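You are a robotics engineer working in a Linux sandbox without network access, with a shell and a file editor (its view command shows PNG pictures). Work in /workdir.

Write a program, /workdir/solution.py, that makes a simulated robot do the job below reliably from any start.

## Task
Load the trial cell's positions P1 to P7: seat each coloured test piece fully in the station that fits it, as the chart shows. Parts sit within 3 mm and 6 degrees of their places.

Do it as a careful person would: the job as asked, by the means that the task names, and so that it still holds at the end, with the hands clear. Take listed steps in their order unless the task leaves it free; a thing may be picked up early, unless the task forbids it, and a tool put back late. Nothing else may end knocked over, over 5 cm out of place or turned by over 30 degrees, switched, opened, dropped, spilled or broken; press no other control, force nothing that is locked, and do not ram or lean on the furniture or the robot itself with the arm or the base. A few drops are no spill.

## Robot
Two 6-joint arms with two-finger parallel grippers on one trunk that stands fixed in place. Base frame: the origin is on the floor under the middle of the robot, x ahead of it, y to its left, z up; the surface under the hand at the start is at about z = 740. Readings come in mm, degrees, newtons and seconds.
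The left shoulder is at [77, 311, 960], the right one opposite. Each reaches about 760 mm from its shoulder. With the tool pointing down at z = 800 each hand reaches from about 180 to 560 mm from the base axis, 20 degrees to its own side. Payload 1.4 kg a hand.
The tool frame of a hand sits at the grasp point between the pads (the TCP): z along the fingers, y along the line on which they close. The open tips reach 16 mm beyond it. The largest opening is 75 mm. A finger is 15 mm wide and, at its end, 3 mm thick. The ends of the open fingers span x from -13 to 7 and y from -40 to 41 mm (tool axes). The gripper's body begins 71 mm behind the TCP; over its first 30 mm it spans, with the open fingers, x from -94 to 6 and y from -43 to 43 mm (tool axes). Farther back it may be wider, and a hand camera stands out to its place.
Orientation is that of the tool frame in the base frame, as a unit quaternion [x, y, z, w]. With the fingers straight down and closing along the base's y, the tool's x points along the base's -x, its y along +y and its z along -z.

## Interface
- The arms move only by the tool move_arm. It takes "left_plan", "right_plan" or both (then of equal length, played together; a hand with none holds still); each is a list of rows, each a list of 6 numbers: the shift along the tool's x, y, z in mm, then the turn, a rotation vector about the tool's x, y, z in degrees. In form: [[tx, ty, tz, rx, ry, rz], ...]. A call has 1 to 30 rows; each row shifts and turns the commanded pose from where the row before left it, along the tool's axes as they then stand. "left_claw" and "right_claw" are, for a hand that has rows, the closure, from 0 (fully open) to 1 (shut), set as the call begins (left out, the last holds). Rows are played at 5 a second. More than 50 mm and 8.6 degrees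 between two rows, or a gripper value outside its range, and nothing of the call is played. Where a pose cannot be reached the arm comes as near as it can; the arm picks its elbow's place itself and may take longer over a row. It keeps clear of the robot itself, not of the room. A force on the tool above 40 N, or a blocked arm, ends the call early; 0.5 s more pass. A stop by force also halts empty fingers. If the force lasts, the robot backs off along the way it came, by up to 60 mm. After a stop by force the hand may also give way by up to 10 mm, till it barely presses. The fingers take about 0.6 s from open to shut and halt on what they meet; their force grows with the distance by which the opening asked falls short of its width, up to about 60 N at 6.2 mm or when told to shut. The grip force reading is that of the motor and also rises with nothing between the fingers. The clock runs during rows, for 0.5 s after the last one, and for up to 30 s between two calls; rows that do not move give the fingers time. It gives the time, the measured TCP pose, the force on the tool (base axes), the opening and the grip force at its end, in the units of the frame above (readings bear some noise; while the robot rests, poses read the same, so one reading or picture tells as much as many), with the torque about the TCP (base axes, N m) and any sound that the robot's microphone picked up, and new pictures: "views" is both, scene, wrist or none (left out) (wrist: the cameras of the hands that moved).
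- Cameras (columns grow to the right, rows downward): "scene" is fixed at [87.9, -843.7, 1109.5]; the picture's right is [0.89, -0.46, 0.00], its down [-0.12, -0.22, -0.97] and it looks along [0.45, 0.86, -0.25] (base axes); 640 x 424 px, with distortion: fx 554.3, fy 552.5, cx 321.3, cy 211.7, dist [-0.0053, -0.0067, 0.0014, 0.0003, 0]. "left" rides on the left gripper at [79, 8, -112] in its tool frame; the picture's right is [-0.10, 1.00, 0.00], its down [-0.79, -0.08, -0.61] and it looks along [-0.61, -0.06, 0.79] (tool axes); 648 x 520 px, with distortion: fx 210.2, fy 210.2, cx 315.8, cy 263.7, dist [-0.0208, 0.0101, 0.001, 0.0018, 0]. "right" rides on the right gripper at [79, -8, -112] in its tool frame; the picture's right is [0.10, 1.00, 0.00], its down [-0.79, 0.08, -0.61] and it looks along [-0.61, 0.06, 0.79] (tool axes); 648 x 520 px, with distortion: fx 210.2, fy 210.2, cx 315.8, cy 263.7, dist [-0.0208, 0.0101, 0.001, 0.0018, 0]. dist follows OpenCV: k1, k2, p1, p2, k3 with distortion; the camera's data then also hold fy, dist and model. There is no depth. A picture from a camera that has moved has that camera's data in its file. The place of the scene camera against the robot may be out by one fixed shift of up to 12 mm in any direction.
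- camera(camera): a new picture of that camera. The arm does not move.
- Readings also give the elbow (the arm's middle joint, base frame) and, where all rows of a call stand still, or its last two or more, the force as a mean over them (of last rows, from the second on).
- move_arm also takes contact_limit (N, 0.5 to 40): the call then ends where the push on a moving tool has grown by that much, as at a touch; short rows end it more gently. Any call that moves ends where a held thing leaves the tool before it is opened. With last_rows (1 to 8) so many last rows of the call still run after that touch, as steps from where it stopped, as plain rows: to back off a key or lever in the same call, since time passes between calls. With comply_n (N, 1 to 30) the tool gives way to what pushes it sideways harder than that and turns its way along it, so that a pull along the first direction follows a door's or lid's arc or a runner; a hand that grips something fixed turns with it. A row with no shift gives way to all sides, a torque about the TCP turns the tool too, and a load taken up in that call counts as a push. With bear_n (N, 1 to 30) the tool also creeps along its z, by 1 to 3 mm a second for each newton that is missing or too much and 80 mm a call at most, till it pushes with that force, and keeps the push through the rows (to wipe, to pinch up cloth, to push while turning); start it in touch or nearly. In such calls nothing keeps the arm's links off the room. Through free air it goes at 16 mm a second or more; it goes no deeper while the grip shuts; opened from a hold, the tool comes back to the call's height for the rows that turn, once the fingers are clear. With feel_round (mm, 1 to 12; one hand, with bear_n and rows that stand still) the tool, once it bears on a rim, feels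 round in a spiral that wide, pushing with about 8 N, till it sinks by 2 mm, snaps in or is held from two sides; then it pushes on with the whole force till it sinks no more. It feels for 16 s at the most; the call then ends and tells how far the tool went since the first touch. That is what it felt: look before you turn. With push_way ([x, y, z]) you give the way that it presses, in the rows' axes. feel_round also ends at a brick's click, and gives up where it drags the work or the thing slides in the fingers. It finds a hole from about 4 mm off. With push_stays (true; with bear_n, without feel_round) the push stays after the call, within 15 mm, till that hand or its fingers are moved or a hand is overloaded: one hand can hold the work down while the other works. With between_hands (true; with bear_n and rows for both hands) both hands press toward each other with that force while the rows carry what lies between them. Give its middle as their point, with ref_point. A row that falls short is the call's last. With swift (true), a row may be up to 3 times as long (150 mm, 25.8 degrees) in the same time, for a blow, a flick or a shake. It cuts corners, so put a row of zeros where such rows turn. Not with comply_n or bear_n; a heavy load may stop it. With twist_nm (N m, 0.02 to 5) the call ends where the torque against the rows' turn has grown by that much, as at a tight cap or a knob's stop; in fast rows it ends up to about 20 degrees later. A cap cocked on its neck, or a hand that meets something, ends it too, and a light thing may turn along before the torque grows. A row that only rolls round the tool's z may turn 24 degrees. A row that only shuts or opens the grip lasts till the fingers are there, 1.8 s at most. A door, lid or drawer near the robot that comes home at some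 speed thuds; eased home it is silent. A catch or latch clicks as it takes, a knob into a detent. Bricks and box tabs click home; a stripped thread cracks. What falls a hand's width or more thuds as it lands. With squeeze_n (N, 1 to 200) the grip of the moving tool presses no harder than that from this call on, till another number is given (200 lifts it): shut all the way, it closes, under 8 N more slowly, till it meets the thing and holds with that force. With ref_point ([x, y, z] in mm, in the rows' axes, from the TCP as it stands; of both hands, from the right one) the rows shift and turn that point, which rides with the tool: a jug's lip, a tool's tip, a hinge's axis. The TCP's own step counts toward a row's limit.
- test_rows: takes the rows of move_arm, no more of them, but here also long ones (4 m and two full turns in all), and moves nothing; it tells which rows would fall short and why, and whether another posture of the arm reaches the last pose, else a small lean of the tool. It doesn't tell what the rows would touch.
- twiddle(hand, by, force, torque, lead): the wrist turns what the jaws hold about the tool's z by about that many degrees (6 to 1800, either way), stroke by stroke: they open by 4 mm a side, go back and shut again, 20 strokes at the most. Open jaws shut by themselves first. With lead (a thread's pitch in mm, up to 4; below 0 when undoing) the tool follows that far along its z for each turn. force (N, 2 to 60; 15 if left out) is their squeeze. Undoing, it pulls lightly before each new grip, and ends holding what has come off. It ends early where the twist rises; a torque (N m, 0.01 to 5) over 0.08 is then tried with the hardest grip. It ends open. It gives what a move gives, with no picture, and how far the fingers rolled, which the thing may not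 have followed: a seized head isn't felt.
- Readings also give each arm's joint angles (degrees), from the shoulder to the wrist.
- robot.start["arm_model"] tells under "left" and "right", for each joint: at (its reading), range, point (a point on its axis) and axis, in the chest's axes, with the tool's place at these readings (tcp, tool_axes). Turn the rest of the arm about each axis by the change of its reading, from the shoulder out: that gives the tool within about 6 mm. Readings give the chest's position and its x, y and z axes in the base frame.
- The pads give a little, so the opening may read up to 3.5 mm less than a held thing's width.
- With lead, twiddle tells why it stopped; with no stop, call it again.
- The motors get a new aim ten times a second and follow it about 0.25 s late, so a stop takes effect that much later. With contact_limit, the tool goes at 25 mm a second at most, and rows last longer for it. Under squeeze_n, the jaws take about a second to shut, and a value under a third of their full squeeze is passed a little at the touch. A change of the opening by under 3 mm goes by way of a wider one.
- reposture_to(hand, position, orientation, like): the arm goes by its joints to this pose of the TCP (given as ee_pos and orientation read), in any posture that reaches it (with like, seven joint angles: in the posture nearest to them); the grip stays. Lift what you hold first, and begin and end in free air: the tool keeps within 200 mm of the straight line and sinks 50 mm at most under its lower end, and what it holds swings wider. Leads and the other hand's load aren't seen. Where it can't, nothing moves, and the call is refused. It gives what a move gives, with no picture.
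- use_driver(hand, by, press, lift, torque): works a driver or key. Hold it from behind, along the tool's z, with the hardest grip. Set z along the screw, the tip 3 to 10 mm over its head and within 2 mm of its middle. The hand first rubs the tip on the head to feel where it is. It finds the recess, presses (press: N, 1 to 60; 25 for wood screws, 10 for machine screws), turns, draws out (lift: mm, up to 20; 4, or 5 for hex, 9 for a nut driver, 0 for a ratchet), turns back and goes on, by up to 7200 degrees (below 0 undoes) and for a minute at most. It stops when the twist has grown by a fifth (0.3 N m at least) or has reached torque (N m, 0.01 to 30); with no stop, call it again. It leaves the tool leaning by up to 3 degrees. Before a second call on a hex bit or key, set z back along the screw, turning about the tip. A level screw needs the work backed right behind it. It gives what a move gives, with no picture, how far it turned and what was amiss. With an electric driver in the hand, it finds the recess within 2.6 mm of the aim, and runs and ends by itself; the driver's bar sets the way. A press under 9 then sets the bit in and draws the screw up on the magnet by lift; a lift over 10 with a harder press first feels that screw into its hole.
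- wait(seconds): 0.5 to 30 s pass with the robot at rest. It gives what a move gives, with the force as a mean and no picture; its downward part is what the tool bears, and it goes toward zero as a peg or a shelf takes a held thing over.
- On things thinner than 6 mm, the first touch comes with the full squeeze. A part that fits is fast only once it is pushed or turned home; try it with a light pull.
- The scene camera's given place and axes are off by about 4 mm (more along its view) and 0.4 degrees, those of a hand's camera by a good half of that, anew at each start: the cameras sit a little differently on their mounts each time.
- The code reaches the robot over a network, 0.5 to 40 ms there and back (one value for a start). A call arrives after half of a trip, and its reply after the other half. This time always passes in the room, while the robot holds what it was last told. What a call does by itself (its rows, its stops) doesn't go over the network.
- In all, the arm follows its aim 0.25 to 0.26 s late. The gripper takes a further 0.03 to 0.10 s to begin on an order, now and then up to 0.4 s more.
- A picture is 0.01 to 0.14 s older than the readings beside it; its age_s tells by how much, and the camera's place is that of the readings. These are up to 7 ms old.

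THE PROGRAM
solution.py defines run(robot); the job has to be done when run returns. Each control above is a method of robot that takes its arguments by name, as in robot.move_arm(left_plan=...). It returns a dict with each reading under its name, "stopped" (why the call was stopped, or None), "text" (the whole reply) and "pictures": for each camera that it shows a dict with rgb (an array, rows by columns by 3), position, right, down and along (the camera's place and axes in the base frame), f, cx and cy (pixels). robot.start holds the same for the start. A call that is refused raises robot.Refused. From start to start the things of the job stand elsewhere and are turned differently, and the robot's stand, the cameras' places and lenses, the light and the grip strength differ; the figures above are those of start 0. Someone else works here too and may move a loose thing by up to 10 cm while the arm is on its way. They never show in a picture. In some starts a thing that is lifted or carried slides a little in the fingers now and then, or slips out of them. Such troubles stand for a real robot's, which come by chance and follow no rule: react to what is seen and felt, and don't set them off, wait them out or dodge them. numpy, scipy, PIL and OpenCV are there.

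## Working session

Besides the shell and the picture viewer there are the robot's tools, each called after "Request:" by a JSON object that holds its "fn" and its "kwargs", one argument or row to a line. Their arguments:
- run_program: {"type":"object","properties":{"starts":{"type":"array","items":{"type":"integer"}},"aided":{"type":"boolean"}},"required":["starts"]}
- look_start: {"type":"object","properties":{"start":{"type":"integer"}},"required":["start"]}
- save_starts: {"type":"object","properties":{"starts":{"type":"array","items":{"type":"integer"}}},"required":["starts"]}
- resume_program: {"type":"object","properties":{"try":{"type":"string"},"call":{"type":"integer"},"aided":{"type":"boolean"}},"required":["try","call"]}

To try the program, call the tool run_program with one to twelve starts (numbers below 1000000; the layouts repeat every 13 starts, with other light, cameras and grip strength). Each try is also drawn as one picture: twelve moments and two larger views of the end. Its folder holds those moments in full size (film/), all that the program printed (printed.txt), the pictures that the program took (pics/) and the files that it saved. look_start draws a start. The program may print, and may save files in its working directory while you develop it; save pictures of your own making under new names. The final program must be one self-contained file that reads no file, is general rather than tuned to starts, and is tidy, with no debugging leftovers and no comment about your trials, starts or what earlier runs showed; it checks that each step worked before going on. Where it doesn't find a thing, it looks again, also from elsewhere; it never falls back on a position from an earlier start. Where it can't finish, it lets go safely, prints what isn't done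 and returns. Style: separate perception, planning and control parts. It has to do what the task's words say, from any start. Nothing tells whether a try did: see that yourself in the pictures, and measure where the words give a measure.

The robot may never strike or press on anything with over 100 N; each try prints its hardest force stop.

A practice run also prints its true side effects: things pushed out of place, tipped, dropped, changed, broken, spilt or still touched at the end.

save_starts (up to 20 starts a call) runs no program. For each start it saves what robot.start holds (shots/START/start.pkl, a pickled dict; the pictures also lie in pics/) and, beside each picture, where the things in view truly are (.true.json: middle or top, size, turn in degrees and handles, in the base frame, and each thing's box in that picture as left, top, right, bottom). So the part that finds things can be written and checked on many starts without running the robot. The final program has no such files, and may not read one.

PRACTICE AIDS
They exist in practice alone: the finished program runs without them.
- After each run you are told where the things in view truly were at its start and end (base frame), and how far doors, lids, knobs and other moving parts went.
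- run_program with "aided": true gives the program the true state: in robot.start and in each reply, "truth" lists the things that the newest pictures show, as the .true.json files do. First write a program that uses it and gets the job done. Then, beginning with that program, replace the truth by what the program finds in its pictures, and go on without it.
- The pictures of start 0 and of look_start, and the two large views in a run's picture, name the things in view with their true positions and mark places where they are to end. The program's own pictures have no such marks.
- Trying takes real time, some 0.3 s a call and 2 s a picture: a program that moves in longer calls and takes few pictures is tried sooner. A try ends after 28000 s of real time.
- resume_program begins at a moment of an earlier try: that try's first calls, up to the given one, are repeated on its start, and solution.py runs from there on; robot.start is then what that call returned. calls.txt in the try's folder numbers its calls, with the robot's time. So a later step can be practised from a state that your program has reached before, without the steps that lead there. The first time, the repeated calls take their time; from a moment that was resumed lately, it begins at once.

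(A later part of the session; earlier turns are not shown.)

```bash
cd /workdir; cat src/40_planning.py | head -c 29000
```

```text
# ======================================================================================== planning

HOVER = 55.             # height over a grasp from which a hand comes down
OVER_STATION = 30.      # gap over a station's mouth to which a piece is carried
EASY_ELBOW = 48.        # a straighter elbow leaves the arm stiff and clumsy along its length
MOUTH_GAP = 11.         # gap over a station's mouth at which a piece is lined up
LEAST_CLEARANCE, TRAVEL_CLEARANCE = 2.5, 25.
OFF_ROBOT = 11.         # the robot keeps a hand about this far from its own stand
GRAZE = -1.             # the least clearance in a tight place; the solids are drawn a little too large
LEAST_BITE, TIGHT_ROOM = 6., 9.
REGRIP_COST, ROLL_COST = 4., 12.
TOOL_DOWN = spin(Y, 180)
PARKED_ARMS = {hand: arm_solids(hand, PARKED) for hand in SIDES}


class Mishap(Exception):
    """A step cannot be done or did not go as planned; the job looks again and goes on from what it finds."""


@dataclass
class Grips:
    """Ways to hold a piece: tool poses in the piece's frame, with their pinches and costs."""
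    poses: np.ndarray
    pinches: np.ndarray
    costs: np.ndarray


def bite(pinch, tool):
    """How far a pad reaches over the face on which it bears; the tool is given in the pinch's frame."""
    across, along = np.meshgrid(*[np.linspace(-size / 2, size / 2, 17) for size in pinch.face])
    x, _, z = carry(inv(tool), np.c_[across.ravel(), 0 * across.ravel(), along.ravel()]).T
    return np.max((FINGER_TIP - z) * (-8 < x) * (x < 3))


def bite_cost(depth):
    return (max(18 - depth, 0) / 5) ** 2 + 2 * max(9 - depth, 0)


def grips_of(piece):
    """The grips that leave the lower part of a piece free for its station."""
    grips, pinches = [], [pinch for pinch in piece.pinches if pinch.turn is not END_TO_END]
    for pinch, height, lean, short in product(pinches, piece.grip_heights, range(-65, 71, 5), (0, 4, 8, 11, 14)):
        tool = shift(z=height) @ spin(Y, -lean) @ TOOL_DOWN @ shift(2, 0, -short)
        depth = bite(pinch, tool)
        if depth > LEAST_BITE:
            cost = pinch.cost + ((lean - 10) / 32) ** 2 + bite_cost(depth) + short / 16
            grips.append((pinch.turn @ tool, pinch, cost))
    return Grips(*(np.array(column) for column in zip(*grips)))


def makeshift_grips(pinch):
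    """Grips from all sides and all along a face, down to the very fingertips."""
    grips = []
    for lean, part in product(range(-90, 90, 10), (0, -.2, .2, -.36, .36)):
        x, z = part * np.array(pinch.face) * (np.arange(2) == np.argmax(pinch.face))
        tool = shift(x, 0, z) @ spin(Y, -lean) @ TOOL_DOWN @ shift(2)
        grips += [(pinch.turn @ tool @ shift(z=depth - bite(pinch, tool)), pinch,
                   pinch.cost + bite_cost(depth) + (part / .25) ** 2) for depth in (LEAST_BITE, 9, 13, 18)]
    return Grips(*(np.array(column) for column in zip(*grips)))


def way_out(tool, upward):
    """The direction nearest to `upward` in which open jaws slide off a piece without touching it."""
    return way_across(upward, tool[..., :3, Y])


def clearance_cost(clearance, least=LEAST_CLEARANCE):
    cost = (np.maximum(14 - clearance, 0) / 6) ** 2 + 6 * np.maximum(LEAST_CLEARANCE - clearance, 0)
    return np.where(clearance < least, np.inf, cost)


def near_edge(points):
    """From 0 in the middle of the table to 1 where a falling piece may well go over its edge."""
    return ramp(np.minimum(points[..., X] - TABLE_X[0], TABLE_Y[1] - np.abs(points[..., Y])), 200, 70)


def drop_risk(points):
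    """A measure of the harm that may come of a piece slipping out somewhere along these points."""
    among_stations = ramp(off_plate(points), 40, 0)
    harm = ((points[:, Z] - TABLE_LEVEL) / 80) ** 2 + 2 * among_stations + 4 * near_edge(points)
    return harm[1:] @ norm(np.diff(points, axis=0), axis=1)


class Site:
    """What it costs one hand to hold a piece at one pose, for each grip.

    The costs begin as lower bounds; `check` makes one of them exact. The jaws may meet a piece on
    the table a little askew, as they straighten it when they close."""

    def __init__(self, planner, hand, piece, pose, grips, taking, over_floor=LEAST_CLEARANCE):
        self.planner, self.hand, self.piece, self.grips = planner, hand, piece, grips
        self.openings = np.array([pinch.opening if taking else pinch.release for pinch in grips.pinches])
        stationed = piece.in_station(pose)
        self.upward = piece.axis if stationed else UP
        self.rise = piece.stroke + OVER_STATION if stationed else HOVER
        rocks = np.array([0, -6, 6, -12, 12] if taking and not stationed else [0])
        square = pose @ piece.symmetries @ grips.poses[:, None]
        self.options = np.concatenate([square @ spin(X, rock) for rock in rocks], 1)
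        self.floor = np.full(self.options.shape[:2], -np.inf)
        for opening in np.unique(self.openings):
            chosen = (self.openings == opening)[:, None] & (self.options[..., Z, Z] < -.25)
            skin = hand_points(hand, opening)
            rows = self.options[chosen][:, Z]
            heights = rows[:, :3] @ skin[ConvexHull(skin).vertices].T + rows[:, 3:]
            self.floor[chosen] = heights.min(1) - floor_under(*pose[:2, 3])
        possible = self.floor >= over_floor
        rolled = np.abs(piece.symmetries[:, Z, Z]) < .9
        self.askew = (np.abs(rocks)[:, None] / 1.5 + ROLL_COST * rolled).ravel()
        self.posture = np.full(self.floor.shape, np.inf)
        self.posture[possible] = planner.posture_cost(hand, self.options[possible])
        self.bounds = self.posture + self.askew + clearance_cost(self.floor, over_floor)
        self.costs = self.bounds.min(1)
        self.tools = {}

    def check(self, grip):
        if grip in self.tools:
            return
        order = np.argsort(self.bounds[grip])[:12]
        order = order[np.isfinite(self.bounds[grip, order])]
        tools = self.options[grip, order]
        lines = moved(tools, np.linspace(0, self.rise, 5)[:, None, None] * way_out(tools, self.upward))
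        room = self.planner.clearance(self.hand, lines, self.openings[grip], self.piece)
        posture = np.maximum(self.posture[grip, order], self.planner.posture_cost(self.hand, lines[-1]))
        costs = posture + self.askew[order] + clearance_cost(np.minimum(room.min(0), self.floor[grip, order]))
        costs += self.planner.sight_cost(self.hand, tools, self.piece)
        self.costs[grip], self.tools[grip] = costs.min(), tools[costs.argmin()]


def cheapest_grip(*sites):
    """The grip that costs least at all these sites together: (cost, grip)."""
    while True:
        totals = sites[0].grips.costs + sum(site.costs for site in sites)
        grip = int(totals.argmin())
        if np.isinf(totals[grip]) or all(grip in site.tools for site in sites):
            return totals[grip], grip
        for site in sites:
            if np.isfinite(sum(other.costs[grip] for other in sites)):
                site.check(grip)


@dataclass
class Transfer:
    """One pick and place: to the piece's station, or to a pose on the table if a goal is given."""
    hand: str
    pinch: Pinch
    tool: np.ndarray    # the tool's pose as it takes the piece
    upward: np.ndarray  # the direction in which the piece is lifted
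    goal: np.ndarray | None
    cost: float
    rise: float = HOVER

    @property
    def hover(self):
        """The pose from which the hand comes for the piece."""
        return moved(self.tool, self.rise * way_out(self.tool, self.upward))


def transfer_between(source, target, goal, further=0.):
    cost, grip = cheapest_grip(source, target)
    if np.isinf(cost):
        return None
    return Transfer(source.hand, source.grips.pinches[grip], source.tools[grip], source.upward, goal, cost + further)


class Planner:
    """Chooses grips, viewpoints and paths from what is known of the cell, the pieces and the arms."""

    def __init__(self, calibration, places):
        self.calibration, self.places = calibration, places
        self.hands = list(SIDES)
        self.grips = {piece: grips_of(piece) for piece in PIECES}

    # ---- costs

    def posture_cost(self, hand, tools):
        joints = self.calibration.readings_for(hand, tools)
        room = joint_room(joints)
        twisted = np.nan_to_num(((joints[..., 4] - 90) / 70) ** 2 + (joints[..., 5] / 150) ** 2)
        stretched = np.nan_to_num(np.maximum(EASY_ELBOW - joints[..., 2], 0) / 6) ** 2
        cramped = (np.maximum(22 - room, 0) / 12) ** 2
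        return np.where((room < 5) | (stretched > 8), np.inf, cramped + twisted + stretched)

    def obstacles(self, hand, without):
        """Solids to keep off, each with an extra margin."""
        to_cell = inv(self.calibration.cell)
        robot = [(solid.placed(to_cell), OFF_ROBOT) for solid in (*STAND, *PARKED_ARMS[other_hand(hand)])]
        loose = [(solid, 3) for solid in solids_of(self.places, without)]
        return [(solid, 0) for solid in FIXED_OBSTACLES] + robot + loose

    def clearance(self, hand, tools, opening, piece=None, held=None, enough=14., every=1):
        """The least distance of the hand and wrist from everything but the piece, which they may hold."""
        skin = hand_points(hand, opening)[::every]
        if held is not None:
            skin = np.vstack([skin, carry(held, piece.shape.samples[0][::6])])
        joints = np.nan_to_num(joints_for(hand, self.calibration.cell @ tools))
        _, bend, wrist, _ = (inv(self.calibration.cell) @ frame for frame in arm_frames(hand, joints))
        motors = np.array([[0., 0., 0.], [0., 0., 65.], [50., 0., 0.]])
        points = np.concatenate([carry(tools, skin), carry(wrist, motors), bend[..., None, :3, 3]], -2)
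        return self.room(hand, points, np.r_[np.where(skin[:, Z] < -45, 3, 0), 40, 38, 34, 45], piece, enough)

    def sight_cost(self, hand, tools, piece):
        """The cost of things that stand between the hand's camera and the piece."""
        points = sight_line(hand)
        return 4 * ramp(self.room(hand, carry(tools, points), np.zeros(len(points)), piece, 10.), 10, -5)

    def room(self, hand, points, radii, piece, enough, margins=True):
        """The least distance of each set of balls from everything but the piece."""
        gaps = np.minimum(points[..., Z] - TABLE_LEVEL - radii, enough)
        low, high = points - (radii + enough + 6)[:, None], points + (radii + enough + 6)[:, None]
        lowest, highest = low.reshape(-1, 3).min(0), high.reshape(-1, 3).max(0)
        for solid, margin in self.obstacles(hand, piece):
            if (lowest < solid.high).all() and (highest > solid.low).all():
                near = np.nonzero((low < solid.high).all(-1) & (high > solid.low).all(-1))
                gaps[near] = np.minimum(gaps[near], solid.distance(points[near]) - radii[near[-1]] - margin * margins)
        return gaps.min(-1)

    # ---- picking and placing

    def pick_site(self, hand, piece, pose=None):
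        return Site(self, hand, piece, self.places[piece] if pose is None else pose, self.grips[piece], taking=True)

    def place_site(self, hand, piece, goal):
        return Site(self, hand, piece, goal, self.grips[piece], taking=False)

    def free_spots(self, piece, hands, count):
        """Free places on the table that these hands reach with ease, the handiest first."""
        spots = np.stack(np.meshgrid(np.arange(-250., 110, 30), np.arange(-520., 521, 40)), -1).reshape(-1, 2)
        points = at_height(spots, TABLE_LEVEL + 5)
        gaps = np.min([solid.distance(points) for solid in (PLATE, *solids_of(self.places, piece))], 0)
        in_base = carry(self.calibration.cell, points)
        under_stand = STAND[0].distance(at_height(in_base[:, :2], STAND[0].middle[Z]))
        costs = sum(((norm((in_base - shoulder_of(hand))[:, :2], axis=1) - 400) / 100) ** 2 for hand in hands)
        costs = costs + 4 * ramp(gaps, 110, 60) + 4 * near_edge(spots) + norm(spots - piece.seat[:2, 3], axis=1) / 300
        costs[(gaps < 60) | (under_stand < 110)] = np.inf
        return [spots[k] for k in np.argsort(costs)[:count] if np.isfinite(costs[k])]

    def table_poses(self, piece, hands, rests):
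        for spot in self.free_spots(piece, hands, 5):
            for rest in rests:
                for yaw in piece.yaws[::2] if rest[Z, Z] > .9 else range(0, 180, 30):
                    yield resting(piece, spin(Z, yaw) @ rest, *spot)

    def plan_transfer(self, piece):
        """The next pick and place that brings a loose piece toward its station, or None."""
        hands = self.hands if self.lifts_freely(piece) else []
        sources = {hand: self.pick_site(hand, piece) for hand in hands}
        stations = {hand: self.place_site(hand, piece, piece.seat) for hand in self.hands}
        plans = [transfer_between(sources[hand], stations[hand], None) for hand in hands]

        def least_cost():
            return min((plan.cost for plan in plans if plan), default=np.inf)

        relays = [(cheapest_grip(sources[first])[0] + cheapest_grip(stations[second])[0], first, second)
                  for first in hands for second in self.hands]
        for bound, first, second in sorted(relays):
            for goal in self.table_poses(piece, (first, second), piece.rests[:1]):
                if bound + REGRIP_COST + 2 >= least_cost():
                    break
                further = cheapest_grip(self.pick_site(second, piece, goal), stations[second])[0] + REGRIP_COST
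                if further < least_cost():
                    plans.append(transfer_between(sources[first], self.place_site(first, piece, goal), goal, further))
        return min(filter(None, plans), key=lambda plan: plan.cost, default=None) or self.plan_shift(piece)

    def plan_shift(self, piece):
        """A pick and place that brings a piece to any handy spot of the table, or None."""
        sources = [self.pick_site(hand, piece) for hand in self.hands if self.lifts_freely(piece)]
        sources = sorted((site for site in sources if np.isfinite(cheapest_grip(site)[0])), key=cheapest_grip)
        for source in sources:
            for goal in self.table_poses(piece, (source.hand,), piece.rests[:1]):
                plan = transfer_between(source, self.place_site(source.hand, piece, goal), goal)
                if plan:
                    return plan
        return self.plan_rescue(piece)

    def piece_room(self, piece, offsets):
        """How far a piece stays from the things round it when it is shifted by these offsets."""
        skin = carry(self.places[piece], piece.shape.samples[0][::3])
        return self.room(self.hands[0], skin + offsets[..., None, :], np.zeros(len(skin)), piece, 5., margins=False)

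    def lifts_freely(self, piece):
        """Whether nothing hangs over a piece."""
        rooms = self.piece_room(piece, np.arange(0, 100, 8.)[:, None] * UP)
        return piece.in_station(self.places[piece]) or rooms.min() > min(rooms[0], 0) - 1.5

    def way_free(self, hand, piece, tool, opening):
        """How best to bring a piece out of a tight place with this grip: (direction, distance, cost)."""
        ways = carry(tool @ spin(Y, np.arange(-90, 91, 15)), -UP[None])[:, 0] - tool[:3, 3]
        ways = ways[ways[:, Z] > .1]
        for rise in (HOVER, 1.6 * HOVER):
            steps = np.array([*((part * rise, 0) for part in (.08, .22, .4, .65, 1)), (rise, 30), (rise, 60)])
            offsets = steps[:, :1, None] * ways + steps[:, 1:, None] * UP
            tools, free = moved(tool, offsets), self.piece_room(piece, offsets)
            costs = clearance_cost(self.clearance(hand, tools, opening, piece), GRAZE) + self.posture_cost(hand, tools)
            costs = (costs + np.where(free < -1.5, np.inf, (5 - free) / 2)).max(0) + 2 * (1 - ways[:, Z])
            if np.isfinite(costs).any():
                break
        return ways[costs.argmin()], rise, costs.min()

    def tight_grips(self, hand, piece):
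        """All tool poses in which barely open jaws get round a piece: (cost, pinch, tool)."""
        for pinch in (replace(pinch, room=TIGHT_ROOM) for pinch in piece.pinches):
            grips = makeshift_grips(pinch)
            site = Site(self, hand, piece, self.places[piece], grips, taking=True, over_floor=.5)
            costs = site.bounds + grips.costs[:, None]
            tools, costs = site.options[np.isfinite(costs)], costs[np.isfinite(costs)]
            for every in (7, 1):
                rooms = [self.clearance(hand, tools[k:k + 300], pinch.opening, piece, every=every)
                         for k in range(0, len(tools), 300)]
                rooms = np.concatenate([[], *rooms])
                tools, costs, rooms = (values[rooms >= GRAZE] for values in (tools, costs, rooms))
            yield from ((cost, pinch, tool) for cost, tool in zip(costs + clearance_cost(rooms, GRAZE), tools))

    def rescues(self, piece):
        """Ways to get a piece out of a tight place with any grip at all, as yet without a goal."""
        choices = [(*choice, hand) for hand in self.hands for choice in self.tight_grips(hand, piece)]
        for cost, pinch, tool, hand in sorted(choices, key=lambda choice: choice[0])[:400]:
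            upward, rise, further = self.way_free(hand, piece, tool, pinch.opening)
            if np.isfinite(further):
                cost += further + self.sight_cost(hand, tool, piece)
                plan = Transfer(hand, pinch, tool, upward, None, cost, rise)
                room = TIGHT_ROOM + max(self.grasp_room(plan, piece) - TIGHT_ROOM / 2, 0)
                yield replace(plan, pinch=replace(pinch, room=min(room, FULL_OPENING - pinch.width)))

    def plan_rescue(self, piece):
        """A pick and place that brings a piece from a tight place to the open table, or None."""
        plans = []
        for plan in sorted(islice(self.rescues(piece), 40), key=lambda plan: plan.cost):
            if all(norm(vector_of(inv(other.tool) @ plan.tool)[3:]) > 18 for other in plans):
                held = squared_up(piece, inv(plan.tool) @ self.places[piece], plan.pinch)
                goal, further = self.plan_rest(plan.hand, piece, held, plan.pinch)
                plans.append(replace(plan, goal=goal, cost=plan.cost + further / 2))
                if further < 8 * REGRIP_COST or len(plans) > 4:
                    break
        return min((plan for plan in plans if plan.goal is not None), key=lambda plan: plan.cost, default=None)

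    def blocker_of(self, piece, plan, neighbours):
        """A loose neighbour that is worth moving out of the way of a poor or missing plan, or None."""
        cost = np.inf if plan is None else plan.cost
        for other in neighbours if cost > 3 * REGRIP_COST else ():
            place = self.places.pop(other)
            better = self.plan_transfer(piece)
            self.places[other] = place
            if better and better.cost + 2 * REGRIP_COST < cost and self.plan_shift(other):
                return other
        return None

    def grasp_room(self, plan, piece):
        """The hand's least clearance on its way down to a grasp; below 0 if that is out of reach."""
        line = np.linspace(plan.tool, plan.hover, 5)
        reached = joint_room(self.calibration.readings_for(plan.hand, line)).min() > 4
        return self.clearance(plan.hand, line, plan.pinch.opening, piece).min() if reached else -np.inf

    def plan_placing(self, hand, piece, held, pinch, goal):
        """Of the poses that are as good as the goal, the best for the piece as it is held, and its cost."""
        site = Site(self, hand, piece, goal, Grips(inv(held)[None], np.array([pinch]), np.zeros(1)), taking=False)
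        cost, grip = cheapest_grip(site)
        return site.tools[grip] @ held if np.isfinite(cost) else None, cost

    def plan_rest(self, hand, piece, held, pinch):
        """A pose on the table, or else just over it, to leave a held piece and take it again; and its cost."""
        station = min((self.place_site(name, piece, piece.seat) for name in self.hands), key=cheapest_grip)
        best, best_cost = None, np.inf
        for height, hands in product((0, 6, 14, 25), ((hand, station.hand), (hand,))):
            for goal in self.table_poses(piece, hands, piece.rests):
                pose, cost = self.plan_placing(hand, piece, held, pinch, moved(goal, height * UP))
                cost += REGRIP_COST * (goal[Z, Z] < .9)
                if cost + cheapest_grip(station)[0] + 2 < best_cost:
                    regrip = self.pick_site(station.hand, piece, goal)
                    cost += min(cheapest_grip(regrip, station)[0], cheapest_grip(regrip)[0] + 8 * REGRIP_COST, 100)
                    best, best_cost = (pose, cost) if cost < best_cost else (best, best_cost)
            if best is not None:
                break
        return best, best_cost

    # ---- looking

    def nearest_first(self, target):
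        """The hands, by their distance from a point of the cell."""
        point = carry(self.calibration.cell, np.array([target], float))[0]
        return sorted(self.hands, key=lambda hand: norm(point - shoulder_of(hand)))

    def search_targets(self, hint):
        """Points that cover the table, also under the rim of the robot's stand; those near a hint first."""
        under_rim = carry(inv(self.calibration.cell), at_height(STAND_RIM, PLATE_ABOVE_FLOOR))
        targets = [*grid((30, -180), (0, 250, -250, 480, -480), [0]), *under_rim[on_table(*under_rim.T[:2])]]
        return targets if hint is None else sorted(targets, key=lambda target: norm(target - hint))

    def in_sight(self, hand, tools, target):
        """Whether the hand's camera sees a piece at the target from these poses, past the fingers and the stand."""
        eye, seen = eye_of(hand), np.ones(len(tools), bool)
        eyes, stand = carry(tools, eye[None])[:, 0], STAND[0].placed(inv(self.calibration.cell))
        for point in target + at_height(circle(32, 6), 10):
            local = carry(inv(tools), point[None])[:, 0]
            hidden = [solid.hides(eye, local) for solid in hand_solids(FULL_OPENING)] + [stand.hides(point, eyes)]
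            seen &= (unit(local - eye) @ CAMERA_AXIS > CAMERA_FIELD) & ~np.any(hidden, 0)
        return seen

    def viewpoint(self, hand, target, distance, turn=0., lean=20.):
        """A free tool pose that points at the target from about this distance, or else beside it; or None."""
        x, y = (carry(self.calibration.cell, np.array([target], float))[0] - shoulder_of(hand))[:2]
        heading = np.degrees(np.arctan2(y, x)) - vector_of(self.calibration.cell)[5]
        turns, leans, extras = grid(np.arange(-75, 76, 15), np.arange(-30, 71, 10), (0, 40, 80, 140, 220)).T
        pointing = shift(*target) @ spin(Z, heading + turns) @ spin(Y, -leans) @ TOOL_DOWN @ shift(z=-distance - extras)
        for asides in (np.zeros((1, 2)), np.vstack([circle(80, 8), circle(160, 12)])):
            tools = moved(pointing, at_height(asides, 0)[:, None]).reshape(-1, 4, 4)
            costs = np.tile(((turns - turn) / 25) ** 2 + ((leans - lean) / 25) ** 2, len(asides))
            costs += norm(carry(tools, eye_of(hand)[None])[:, 0] - target, axis=1) / 50
            costs += np.where(self.in_sight(hand, tools, target), self.posture_cost(hand, tools), np.inf)
            for batch in np.array_split(np.argsort(costs)[:120 * len(asides)], 8 * len(asides)):
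                batch = batch[np.isfinite(costs[batch])]
                if len(batch):
                    good = batch[self.clearance(hand, tools[batch], FULL_OPENING, enough=60) > min(50, distance / 3)]
                    if len(good):
                        return tools[good[0]]
        return None

    # ---- paths

    def exits(self, hand, joints):
        """Paths that lead straight up from a posture, from none to a long one."""
        tool = self.calibration.tool(hand, joints)
        paths = [joints[None]]
        for height in (25, 50, 80, 120, 170):
            path = self.calibration.readings_for(hand, line_between(tool, moved(tool, UP * height), 15.))
            if joint_room(path).min() < min(3, joint_room(joints) - 1):
                break
            paths.append(path)
        return paths

    def route(self, hand, start, end, opening, piece=None, held=None, margin=TRAVEL_CLEARANCE):
        """A joint path between two postures: straight up, across in free air, and straight down."""
        def clearance(path):
            return self.clearance(hand, self.calibration.tool(hand, path), opening, piece, held, margin)

        def usable(paths):
            rooms = clearance(np.array([path[-1] for path in paths]))
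            return [path for path, room in zip(paths, rooms) if room >= min(margin, rooms.max())]

        ups, downs = usable(self.exits(hand, start)), usable(self.exits(hand, end))
        choices = sorted((len(up) + len(down) + 8 * tuck, i, j, tuck) for i, up in enumerate(ups)
                         for j, down in enumerate(downs) for tuck in (0, .3, .6, 1))
        best, best_room = None, -np.inf
        for _, i, j, tuck in choices:
            a, b = ups[i][-1], downs[j][-1]
            bend = tuck * (PARKED - (a + b) / 2) * [0, 1, 1, 1, 1, 0]
            parts = np.linspace(0, 1, int((np.abs(b - a) + 2 * np.abs(bend)).max() / 3) + 2)[:, None]
            across = a + parts * (b - a) + 4 * parts * (1 - parts) * bend
            rooms = clearance(across)
            if rooms.min() > best_room:
                best, best_room = np.vstack([ups[i][:-1], across, downs[j][-2::-1]]), rooms.min()
            if rooms.min() >= min(margin, rooms[0], rooms[-1]) - .1:
                break
        return best

    def lift_along(self, hand, tools, opening, piece, held):
        """Raises a row of tool poses as little as keeps them clear; their joint angles, or None."""
        lifts = np.arange(0, 171, 10.)
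        options = moved(tools[:, None], lifts[:, None] * UP)
        rooms = self.clearance(hand, options, opening, piece, held, TRAVEL_CLEARANCE)
        rooms[joint_room(self.calibration.readings_for(hand, options)) < 4] = -np.inf
        needed = maximum_filter1d(lifts[rooms.argmax(1)], 3)
        way = np.r_[0, np.cumsum(norm(np.diff(tools[:, :3, 3], axis=0), axis=1))]
        tools = moved(tools, (needed - np.abs(way - way[:, None])).max(1)[:, None] * UP)
        joints = self.calibration.readings_for(hand, tools)
        rooms = self.clearance(hand, tools, opening, piece, held, TRAVEL_CLEARANCE)
        clear = rooms.min() >= min(TRAVEL_CLEARANCE - 3, rooms[0], rooms[-1])
        return joints if clear and joint_room(joints).min() > 2 else None

    def carrying_route(self, hand, start, end, opening, piece, held):
        """A joint path that keeps a piece low, over the open table and off its edges, as it may slip out."""
        parts = np.linspace(0, 1, 33)[:, None]
        tools = self.calibration.tool(hand, start + parts * (end - start))
        middles = (tools @ held)[:, :3, 3]
        line = at_height((middles[0] + parts * (middles[-1] - middles[0]))[:, :2], middles[[0, -1], Z].min())
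        aside = np.minimum(4 * np.minimum(parts, 1 - parts), 1) * [1, 0, 0]
        routes = []
        for lane in (line, PLATE_X[0] - 50, PLATE_X[0] - 100):
            across = self.lift_along(hand, moved(tools, line + aside * (lane - line) - middles), opening, piece, held)
            if across is not None:
                ends = self.calibration.tool(hand, np.array([[start, across[0]], [across[-1], end]]))
                up, down = (self.calibration.readings_for(hand, line_between(*pair)) for pair in ends)
                routes.append(np.vstack([up[:-1], across, down[1:]]))
        risks = [drop_risk((self.calibration.tool(hand, path) @ held)[:, :3, 3]) for path in routes]
        return routes[np.argmin(risks)] if routes else self.route(hand, start, end, opening, piece, held)
```

Request:
{"fn": "run_program", "kwargs": {
  "starts": [131,132,133,134,135,136,137,138,139,140,141,142]
}}

```text
start 131: the program ran to its end; ended at 627 s after 338 calls; force stops 0; side effects: none; picture: runs/037_start131/film.png
truly, at the start (base frame, mm): round slug middle [557.0, 193.0, 767.0], turned 4.0 degrees; square block middle [725.0, -440.0, 767.0], turned 15.0 degrees; hollow bush middle [423.0, -309.0, 762.0], turned 12.0 degrees; hexagon plug middle [452.0, 394.0, 768.0], turned 165.0 degrees; short shaft middle [476.0, 228.0, 755.0], turned -179.0 degrees; flat key middle [777.0, 229.0, 764.0], turned -72.0 degrees; two-hole link middle [488.0, -116.0, 751.0], turned -76.0 degrees
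truly, at the end (base frame, mm): round slug middle [613.0, 114.0, 787.0], turned 4.0 degrees; square block middle [708.0, 60.0, 837.0], turned 31.0 degrees; hollow bush middle [612.0, 5.0, 798.0], turned 42.0 degrees; hexagon plug middle [694.0, -50.0, 851.0], turned 148.0 degrees; short shaft middle [612.0, -106.0, 787.0], turned 110.0 degrees; flat key middle [708.0, -151.0, 823.0], turned -90.0 degrees; two-hole link middle [612.0, -215.0, 791.0], turned -130.0 degrees
All seven pieces are seated.

start 132: the program ran to its end; ended at 779 s after 454 calls; force stops 0; side effects: none; picture: runs/037_start132/film.png
truly, at the start (base frame, mm): round slug middle [425.0, 162.0, 767.0], turned 18.0 degrees; square block middle [376.0, -229.0, 767.0], turned 96.0 degrees; hollow bush middle [337.0, -498.0, 762.0], turned 68.0 degrees; hexagon plug middle [491.0, 307.0, 768.0], turned -176.0 degrees; short shaft middle [574.0, 280.0, 755.0], turned 149.0 degrees; flat key middle [591.0, 170.0, 764.0], turned 132.0 degrees; two-hole link middle [582.0, -540.0, 751.0], turned -107.0 degrees
truly, at the end (base frame, mm): round slug middle [512.0, 65.0, 787.0], turned 7.0 degrees; square block middle [608.0, 10.0, 837.0], turned 120.0 degrees; hollow bush middle [512.0, -45.0, 798.0], turned 146.0 degrees; hexagon plug middle [594.0, -100.0, 851.0], turned 148.0 degrees; short shaft middle [511.0, -155.0, 787.0], turned 110.0 degrees; flat key middle [608.0, -201.0, 823.0], turned -90.0 degrees; two-hole link middle [512.0, -265.0, 791.0], turned -130.0 degrees
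All seven pieces are seated.

start 133: the program ran to its end; ended at 963 s after 557 calls; force stops 0; side effects: none; picture: runs/037_start133/film.png
truly, at the start (base frame, mm): round slug middle [471.0, 85.0, 767.0], turned 90.0 degrees; square block middle [583.0, -366.0, 767.0], turned 158.0 degrees; hollow bush middle [473.0, -193.0, 762.0], turned 55.0 degrees; hexagon plug middle [517.0, 137.0, 768.0], turned 90.0 degrees; short shaft middle [514.0, 262.0, 755.0], turned -141.0 degrees; flat key middle [413.0, 391.0, 764.0], turned -155.0 degrees; two-hole link middle [495.0, -22.0, 751.0], turned -155.0 degrees
truly, at the end (base frame, mm): round slug middle [612.0, 215.0, 787.0], turned 109.0 degrees; square block middle [708.0, 160.0, 837.0], turned -61.0 degrees; hollow bush middle [613.0, 105.0, 798.0], turned 87.0 degrees; hexagon plug middle [694.0, 50.0, 851.0], turned 90.0 degrees; short shaft middle [613.0, -6.0, 787.0], turned 110.0 degrees; flat key middle [708.0, -51.0, 823.0], turned 89.0 degrees; two-hole link middle [612.0, -115.0, 791.0], turned -130.0 degrees
All seven pieces are seated.

start 134: the program ran to its end; ended at 570 s after 329 calls; force stops 0; side effects: none; picture: runs/037_start134/film.png
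truly, at the start (base frame, mm): round slug middle [341.0, -171.0, 767.0], turned 58.0 degrees; square block middle [101.0, -693.0, 767.0], turned -85.0 degrees; hollow bush middle [230.0, -740.0, 762.0], turned -95.0 degrees; hexagon plug middle [655.0, -257.0, 768.0], turned 131.0 degrees; short shaft middle [606.0, -72.0, 755.0], turned -110.0 degrees; flat key middle [558.0, -146.0, 764.0], turned -81.0 degrees; two-hole link middle [104.0, -496.0, 751.0], turned 83.0 degrees
truly, at the end (base frame, mm): round slug middle [443.0, -351.0, 787.0], turned 10.0 degrees; square block middle [472.0, -459.0, 837.0], turned -15.0 degrees; hollow bush middle [365.0, -429.0, 798.0], turned 112.0 degrees; hexagon plug middle [385.0, -526.0, 851.0], turned 103.0 degrees; short shaft middle [287.0, -507.0, 787.0], turned 65.0 degrees; flat key middle [323.0, -607.0, 823.0], turned -135.0 degrees; two-hole link middle [210.0, -585.0, 791.0], turned 5.0 degrees; position chart middle [541.0, -716.0, 873.0], turned -142.0 degrees
All seven pieces are seated.

start 135: the program ran to its end; ended at 680 s after 374 calls; force stops 0; side effects: none; picture: runs/037_start135/film.png
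truly, at the start (base frame, mm): round slug middle [652.0, 311.0, 767.0], turned -98.0 degrees; square block middle [520.0, -314.0, 767.0], turned -32.0 degrees; hollow bush middle [426.0, -277.0, 762.0], turned -148.0 degrees; hexagon plug middle [481.0, 404.0, 768.0], turned 7.0 degrees; short shaft middle [458.0, 327.0, 755.0], turned 96.0 degrees; flat key middle [547.0, 436.0, 764.0], turned 105.0 degrees; two-hole link middle [507.0, -455.0, 751.0], turned -72.0 degrees
truly, at the end (base frame, mm): round slug middle [512.0, 164.0, 787.0], turned -114.0 degrees; square block middle [608.0, 110.0, 837.0], turned -61.0 degrees; hollow bush middle [512.0, 55.0, 798.0], turned -103.0 degrees; hexagon plug middle [594.0, 0.0, 851.0], turned -32.0 degrees; short shaft middle [512.0, -55.0, 787.0], turned 110.0 degrees; flat key middle [608.0, -101.0, 823.0], turned 89.0 degrees; two-hole link middle [512.0, -165.0, 791.0], turned 50.0 degrees
All seven pieces are seated.

start 136: the program ran to its end; ended at 865 s after 515 calls; force stops 0; side effects: none; picture: runs/037_start136/film.png
truly, at the start (base frame, mm): round slug middle [555.0, 353.0, 767.0], turned 170.0 degrees; square block middle [740.0, -330.0, 767.0], turned -135.0 degrees; hollow bush middle [357.0, -285.0, 762.0], turned -137.0 degrees; hexagon plug middle [529.0, 247.0, 768.0], turned -148.0 degrees; short shaft middle [378.0, 115.0, 755.0], turned -68.0 degrees; flat key middle [608.0, 397.0, 764.0], turned -77.0 degrees; two-hole link middle [581.0, -278.0, 751.0], turned 18.0 degrees
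truly, at the end (base frame, mm): round slug middle [562.0, 165.0, 787.0], turned 140.0 degrees; square block middle [658.0, 110.0, 837.0], turned -149.0 degrees; hollow bush middle [562.0, 55.0, 798.0], turned -129.0 degrees; hexagon plug middle [644.0, 0.0, 851.0], turned -148.0 degrees; short shaft middle [562.0, -56.0, 787.0], turned -70.0 degrees; flat key middle [658.0, -101.0, 823.0], turned 90.0 degrees; two-hole link middle [562.0, -165.0, 791.0], turned 50.0 degrees
All seven pieces are seated.

start 137: the program ran to its end; ended at 698 s after 379 calls; force stops 0; side effects: none; picture: runs/037_start137/film.png
truly, at the start (base frame, mm): round slug middle [486.0, 353.0, 767.0], turned -164.0 degrees; square block middle [511.0, -392.0, 767.0], turned -53.0 degrees; hollow bush middle [665.0, -399.0, 762.0], turned 66.0 degrees; hexagon plug middle [532.0, 205.0, 768.0], turned -66.0 degrees; short shaft middle [397.0, 275.0, 755.0], turned 128.0 degrees; flat key middle [651.0, 186.0, 764.0], turned -93.0 degrees; two-hole link middle [399.0, -211.0, 751.0], turned -152.0 degrees
truly, at the end (base frame, mm): round slug middle [512.0, 65.0, 787.0], turned 155.0 degrees; square block middle [608.0, 10.0, 837.0], turned 30.0 degrees; hollow bush middle [512.0, -46.0, 798.0], turned 96.0 degrees; hexagon plug middle [594.0, -100.0, 851.0], turned -90.0 degrees; short shaft middle [513.0, -156.0, 787.0], turned 110.0 degrees; flat key middle [608.0, -201.0, 823.0], turned 90.0 degrees; two-hole link middle [512.0, -265.0, 791.0], turned -130.0 degrees
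the orange shaft is not where it was
All seven pieces are seated.

start 138: the program ran to its end; ended at 616 s after 347 calls; force stops 0; side effects: none; picture: runs/037_start138/film.png
truly, at the start (base frame, mm): round slug middle [547.0, 204.0, 767.0], turned -27.0 degrees; square block middle [704.0, -349.0, 767.0], turned -56.0 degrees; hollow bush middle [508.0, -494.0, 762.0], turned 100.0 degrees; hexagon plug middle [411.0, 187.0, 768.0], turned 19.0 degrees; short shaft middle [476.0, 348.0, 755.0], turned 157.0 degrees; flat key middle [579.0, 320.0, 764.0], turned -23.0 degrees; two-hole link middle [399.0, -282.0, 751.0], turned -138.0 degrees
truly, at the end (base frame, mm): round slug middle [561.0, 115.0, 787.0], turned -28.0 degrees; square block middle [658.0, 60.0, 837.0], turned -60.0 degrees; hollow bush middle [562.0, 5.0, 798.0], turned 158.0 degrees; hexagon plug middle [644.0, -50.0, 851.0], turned 33.0 degrees; short shaft middle [562.0, -106.0, 787.0], turned 110.0 degrees; flat key middle [658.0, -151.0, 823.0], turned -90.0 degrees; two-hole link middle [562.0, -215.0, 791.0], turned -130.0 degrees
All seven pieces are seated.

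start 139: the program ran to its end; ended at 614 s after 352 calls; force stops 0; side effects: none; picture: runs/037_start139/film.png
truly, at the start (base frame, mm): round slug middle [459.0, 203.0, 767.0], turned -150.0 degrees; square block middle [547.0, -393.0, 767.0], turned 150.0 degrees; hollow bush middle [457.0, -376.0, 762.0], turned 74.0 degrees; hexagon plug middle [610.0, 205.0, 768.0], turned -119.0 degrees; short shaft middle [409.0, -13.0, 755.0], turned 93.0 degrees; flat key middle [450.0, 270.0, 764.0], turned 157.0 degrees; two-hole link middle [624.0, -506.0, 751.0], turned -179.0 degrees
truly, at the end (base frame, mm): round slug middle [511.0, 115.0, 787.0], turned -120.0 degrees; square block middle [608.0, 60.0, 837.0], turned 120.0 degrees; hollow bush middle [512.0, 5.0, 798.0], turned 115.0 degrees; hexagon plug middle [594.0, -50.0, 851.0], turned -89.0 degrees; short shaft middle [512.0, -106.0, 787.0], turned -70.0 degrees; flat key middle [608.0, -151.0, 823.0], turned 90.0 degrees; two-hole link middle [512.0, -215.0, 791.0], turned -130.0 degrees
All seven pieces are seated.

start 140: the program ran to its end; ended at 796 s after 450 calls; force stops 0; side effects: none; picture: runs/037_start140/film.png
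truly, at the start (base frame, mm): round slug middle [541.0, 295.0, 767.0], turned -56.0 degrees; square block middle [613.0, -246.0, 767.0], turned -100.0 degrees; hollow bush middle [517.0, -279.0, 762.0], turned 48.0 degrees; hexagon plug middle [538.0, 359.0, 768.0], turned -118.0 degrees; short shaft middle [588.0, 446.0, 755.0], turned -121.0 degrees; flat key middle [405.0, 362.0, 764.0], turned -93.0 degrees; two-hole link middle [458.0, -385.0, 751.0], turned 71.0 degrees
truly, at the end (base frame, mm): round slug middle [512.0, 165.0, 787.0], turned -16.0 degrees; square block middle [608.0, 110.0, 837.0], turned -150.0 degrees; hollow bush middle [512.0, 55.0, 798.0], turned 81.0 degrees; hexagon plug middle [594.0, 0.0, 851.0], turned -148.0 degrees; short shaft middle [512.0, -55.0, 787.0], turned 110.0 degrees; flat key middle [608.0, -101.0, 823.0], turned -90.0 degrees; two-hole link middle [512.0, -165.0, 791.0], turned -130.0 degrees
the right arm was stopped: stopped in row 22 (right hand): the held thing left the tool; the commanded pose is now the measured one
the right arm was stopped: stopped in row 9 (right hand): the held thing left the tool; the commanded pose is now the measured one
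All seven pieces are seated.

start 141: the program ran to its end; ended at 788 s after 505 calls; force stops 0; side effects: none; picture: runs/037_start141/film.png
truly, at the start (base frame, mm): round slug middle [483.0, 390.0, 767.0], turned 81.0 degrees; square block middle [541.0, -323.0, 767.0], turned 163.0 degrees; hollow bush middle [329.0, -305.0, 762.0], turned -84.0 degrees; hexagon plug middle [326.0, 297.0, 768.0], turned -62.0 degrees; short shaft middle [403.0, 300.0, 755.0], turned -12.0 degrees; flat key middle [348.0, 150.0, 764.0], turned -8.0 degrees; two-hole link middle [356.0, 73.0, 751.0], turned 97.0 degrees
truly, at the end (base frame, mm): round slug middle [512.0, 265.0, 787.0], turned 67.0 degrees; square block middle [608.0, 210.0, 837.0], turned -60.0 degrees; hollow bush middle [512.0, 155.0, 798.0], turned -41.0 degrees; hexagon plug middle [594.0, 100.0, 851.0], turned -90.0 degrees; short shaft middle [512.0, 45.0, 787.0], turned -70.0 degrees; flat key middle [608.0, -1.0, 823.0], turned 90.0 degrees; two-hole link middle [512.0, -65.0, 791.0], turned 50.0 degrees
the right arm was stopped: stopped in row 9 (right hand): the held thing left the tool; the commanded pose is now the measured one
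the left arm was stopped: stopped in row 8 (left hand): the held thing left the tool; the commanded pose is now the measured one
All seven pieces are seated.

start 142: the program ran to its end; ended at 736 s after 431 calls; force stops 0; side effects: none; picture: runs/037_start142/film.png
truly, at the start (base frame, mm): round slug middle [504.0, 293.0, 767.0], turned 116.0 degrees; square block middle [566.0, -324.0, 767.0], turned 49.0 degrees; hollow bush middle [532.0, -417.0, 762.0], turned 34.0 degrees; hexagon plug middle [349.0, 140.0, 768.0], turned 175.0 degrees; short shaft middle [306.0, 379.0, 755.0], turned 69.0 degrees; flat key middle [412.0, 308.0, 764.0], turned 45.0 degrees; two-hole link middle [449.0, -213.0, 751.0], turned 86.0 degrees
truly, at the end (base frame, mm): round slug middle [512.0, 215.0, 787.0], turned 128.0 degrees; square block middle [608.0, 160.0, 837.0], turned 30.0 degrees; hollow bush middle [512.0, 105.0, 798.0], turned 95.0 degrees; hexagon plug middle [594.0, 50.0, 851.0], turned 148.0 degrees; short shaft middle [511.0, -4.0, 787.0], turned -70.0 degrees; flat key middle [608.0, -51.0, 823.0], turned 90.0 degrees; two-hole link middle [512.0, -115.0, 791.0], turned 50.0 degrees
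the left hand has lost its piece
All seven pieces are seated.
```

```bash
cd /workdir; cmp solution.py runs/037_start131/solution.py && echo same; ls runs/037_start141 runs/037_start141/film; cat > /tmp/chk.py <<'EOF'
import numpy as np
ends={131:[(613,114,787),(708,60,837),(612,5,798),(694,-50,851),(612,-106,787),(708,-151,823),(612,-215,791)],
132:[(512,65,787),(608,10,837),(512,-45,798),(594,-100,851),(511,-155,787),(608,-201,823),(512,-265,791)],
133:[(612,215,787),(708,160,837),(613,105,798),(694,50,851),(613,-6,787),(708,-51,823),(612,-115,791)],
134:[(443,-351,787),(472,-459,837),(365,-429,798),(385,-526,851),(287,-507,787),(323,-607,823),(210,-585,791)],
135:[(512,164,787),(608,110,837),(512,55,798),(594,0,851),(512,-55,787),(608,-101,823),(512,-165,791)],
136:[(562,165,787),(658,110,837),(562,55,798),(644,0,851),(562,-56,787),(658,-101,823),(562,-165,791)],
137:[(512,65,787),(608,10,837),(512,-46,798),(594,-100,851),(513,-156,787),(608,-201,823),(512,-265,791)],
138:[(561,115,787),(658,60,837),(562,5,798),(644,-50,851),(562,-106,787),(658,-151,823),(562,-215,791)],
139:[(511,115,787),(608,60,837),(512,5,798),(594,-50,851),(512,-106,787),(608,-151,823),(512,-215,791)],
140:[(512,165,787),(608,110,837),(512,55,798),(594,0,851),(512,-55,787),(608,-101,823),(512,-165,791)],
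141:[(512,265,787),(608,210,837),(512,155,798),(594,100,851),(512,45,787),(608,-1,823),(512,-65,791)],
142:[(512,215,787),(608,160,837),(512,105,798),(594,50,851),(511,-4,787),(608,-51,823),(512,-115,791)]}
O={0:(562,0,0),1:(612,-50,0),2:(512,-100,0),3:(612,50,0),4:(327,-468,-45),5:(512,0,0),6:(562,0,0),7:(512,-100,0),8:(562,-50,0),9:(512,-50,0),10:(512,0,0),11:(512,100,0),12:(512,50,0)}
S=np.array([(0,165,787),(96,110,837),(0,55,798),(82,0,851),(0,-55,787),(96,-101,823),(0,-165,791)],float)
for s,e in ends.items():
    x,y,a=O[s%13];a=np.radians(a);R=np.array([[np.cos(a),-np.sin(a)],[np.sin(a),np.cos(a)]])
    d=np.array(e)-np.c_[S[:,:2]@R.T+[x,y],S[:,2]];print(s,'worst sideways %.1f, worst height %.0f'%(np.linalg.norm(d[:,:2],axis=1).max(),abs(d[:,2]).max()))
EOF
python3 /tmp/chk.py
```

```text
same
runs/037_start141:
calls.txt
film
film.png
pics
printed.txt
solution.py

runs/037_start141/film:
00_0s.png
01_28s.png
02_73s.png
03_96s.png
04_138s.png
05_172s.png
06_249s.png
07_311s.png
08_438s.png
09_544s.png
10_710s.png
11_788s.png
131 worst sideways 1.4, worst height 0
132 worst sideways 1.0, worst height 0
133 worst sideways 1.4, worst height 0
134 worst sideways 1.1, worst height 0
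135 worst sideways 1.0, worst height 0
136 worst sideways 1.0, worst height 0
137 worst sideways 1.4, worst height 0
138 worst sideways 1.0, worst height 0
139 worst sideways 1.0, worst height 0
140 worst sideways 0.0, worst height 0
141 worst sideways 0.0, worst height 0
142 worst sideways 1.4, worst height 0
```

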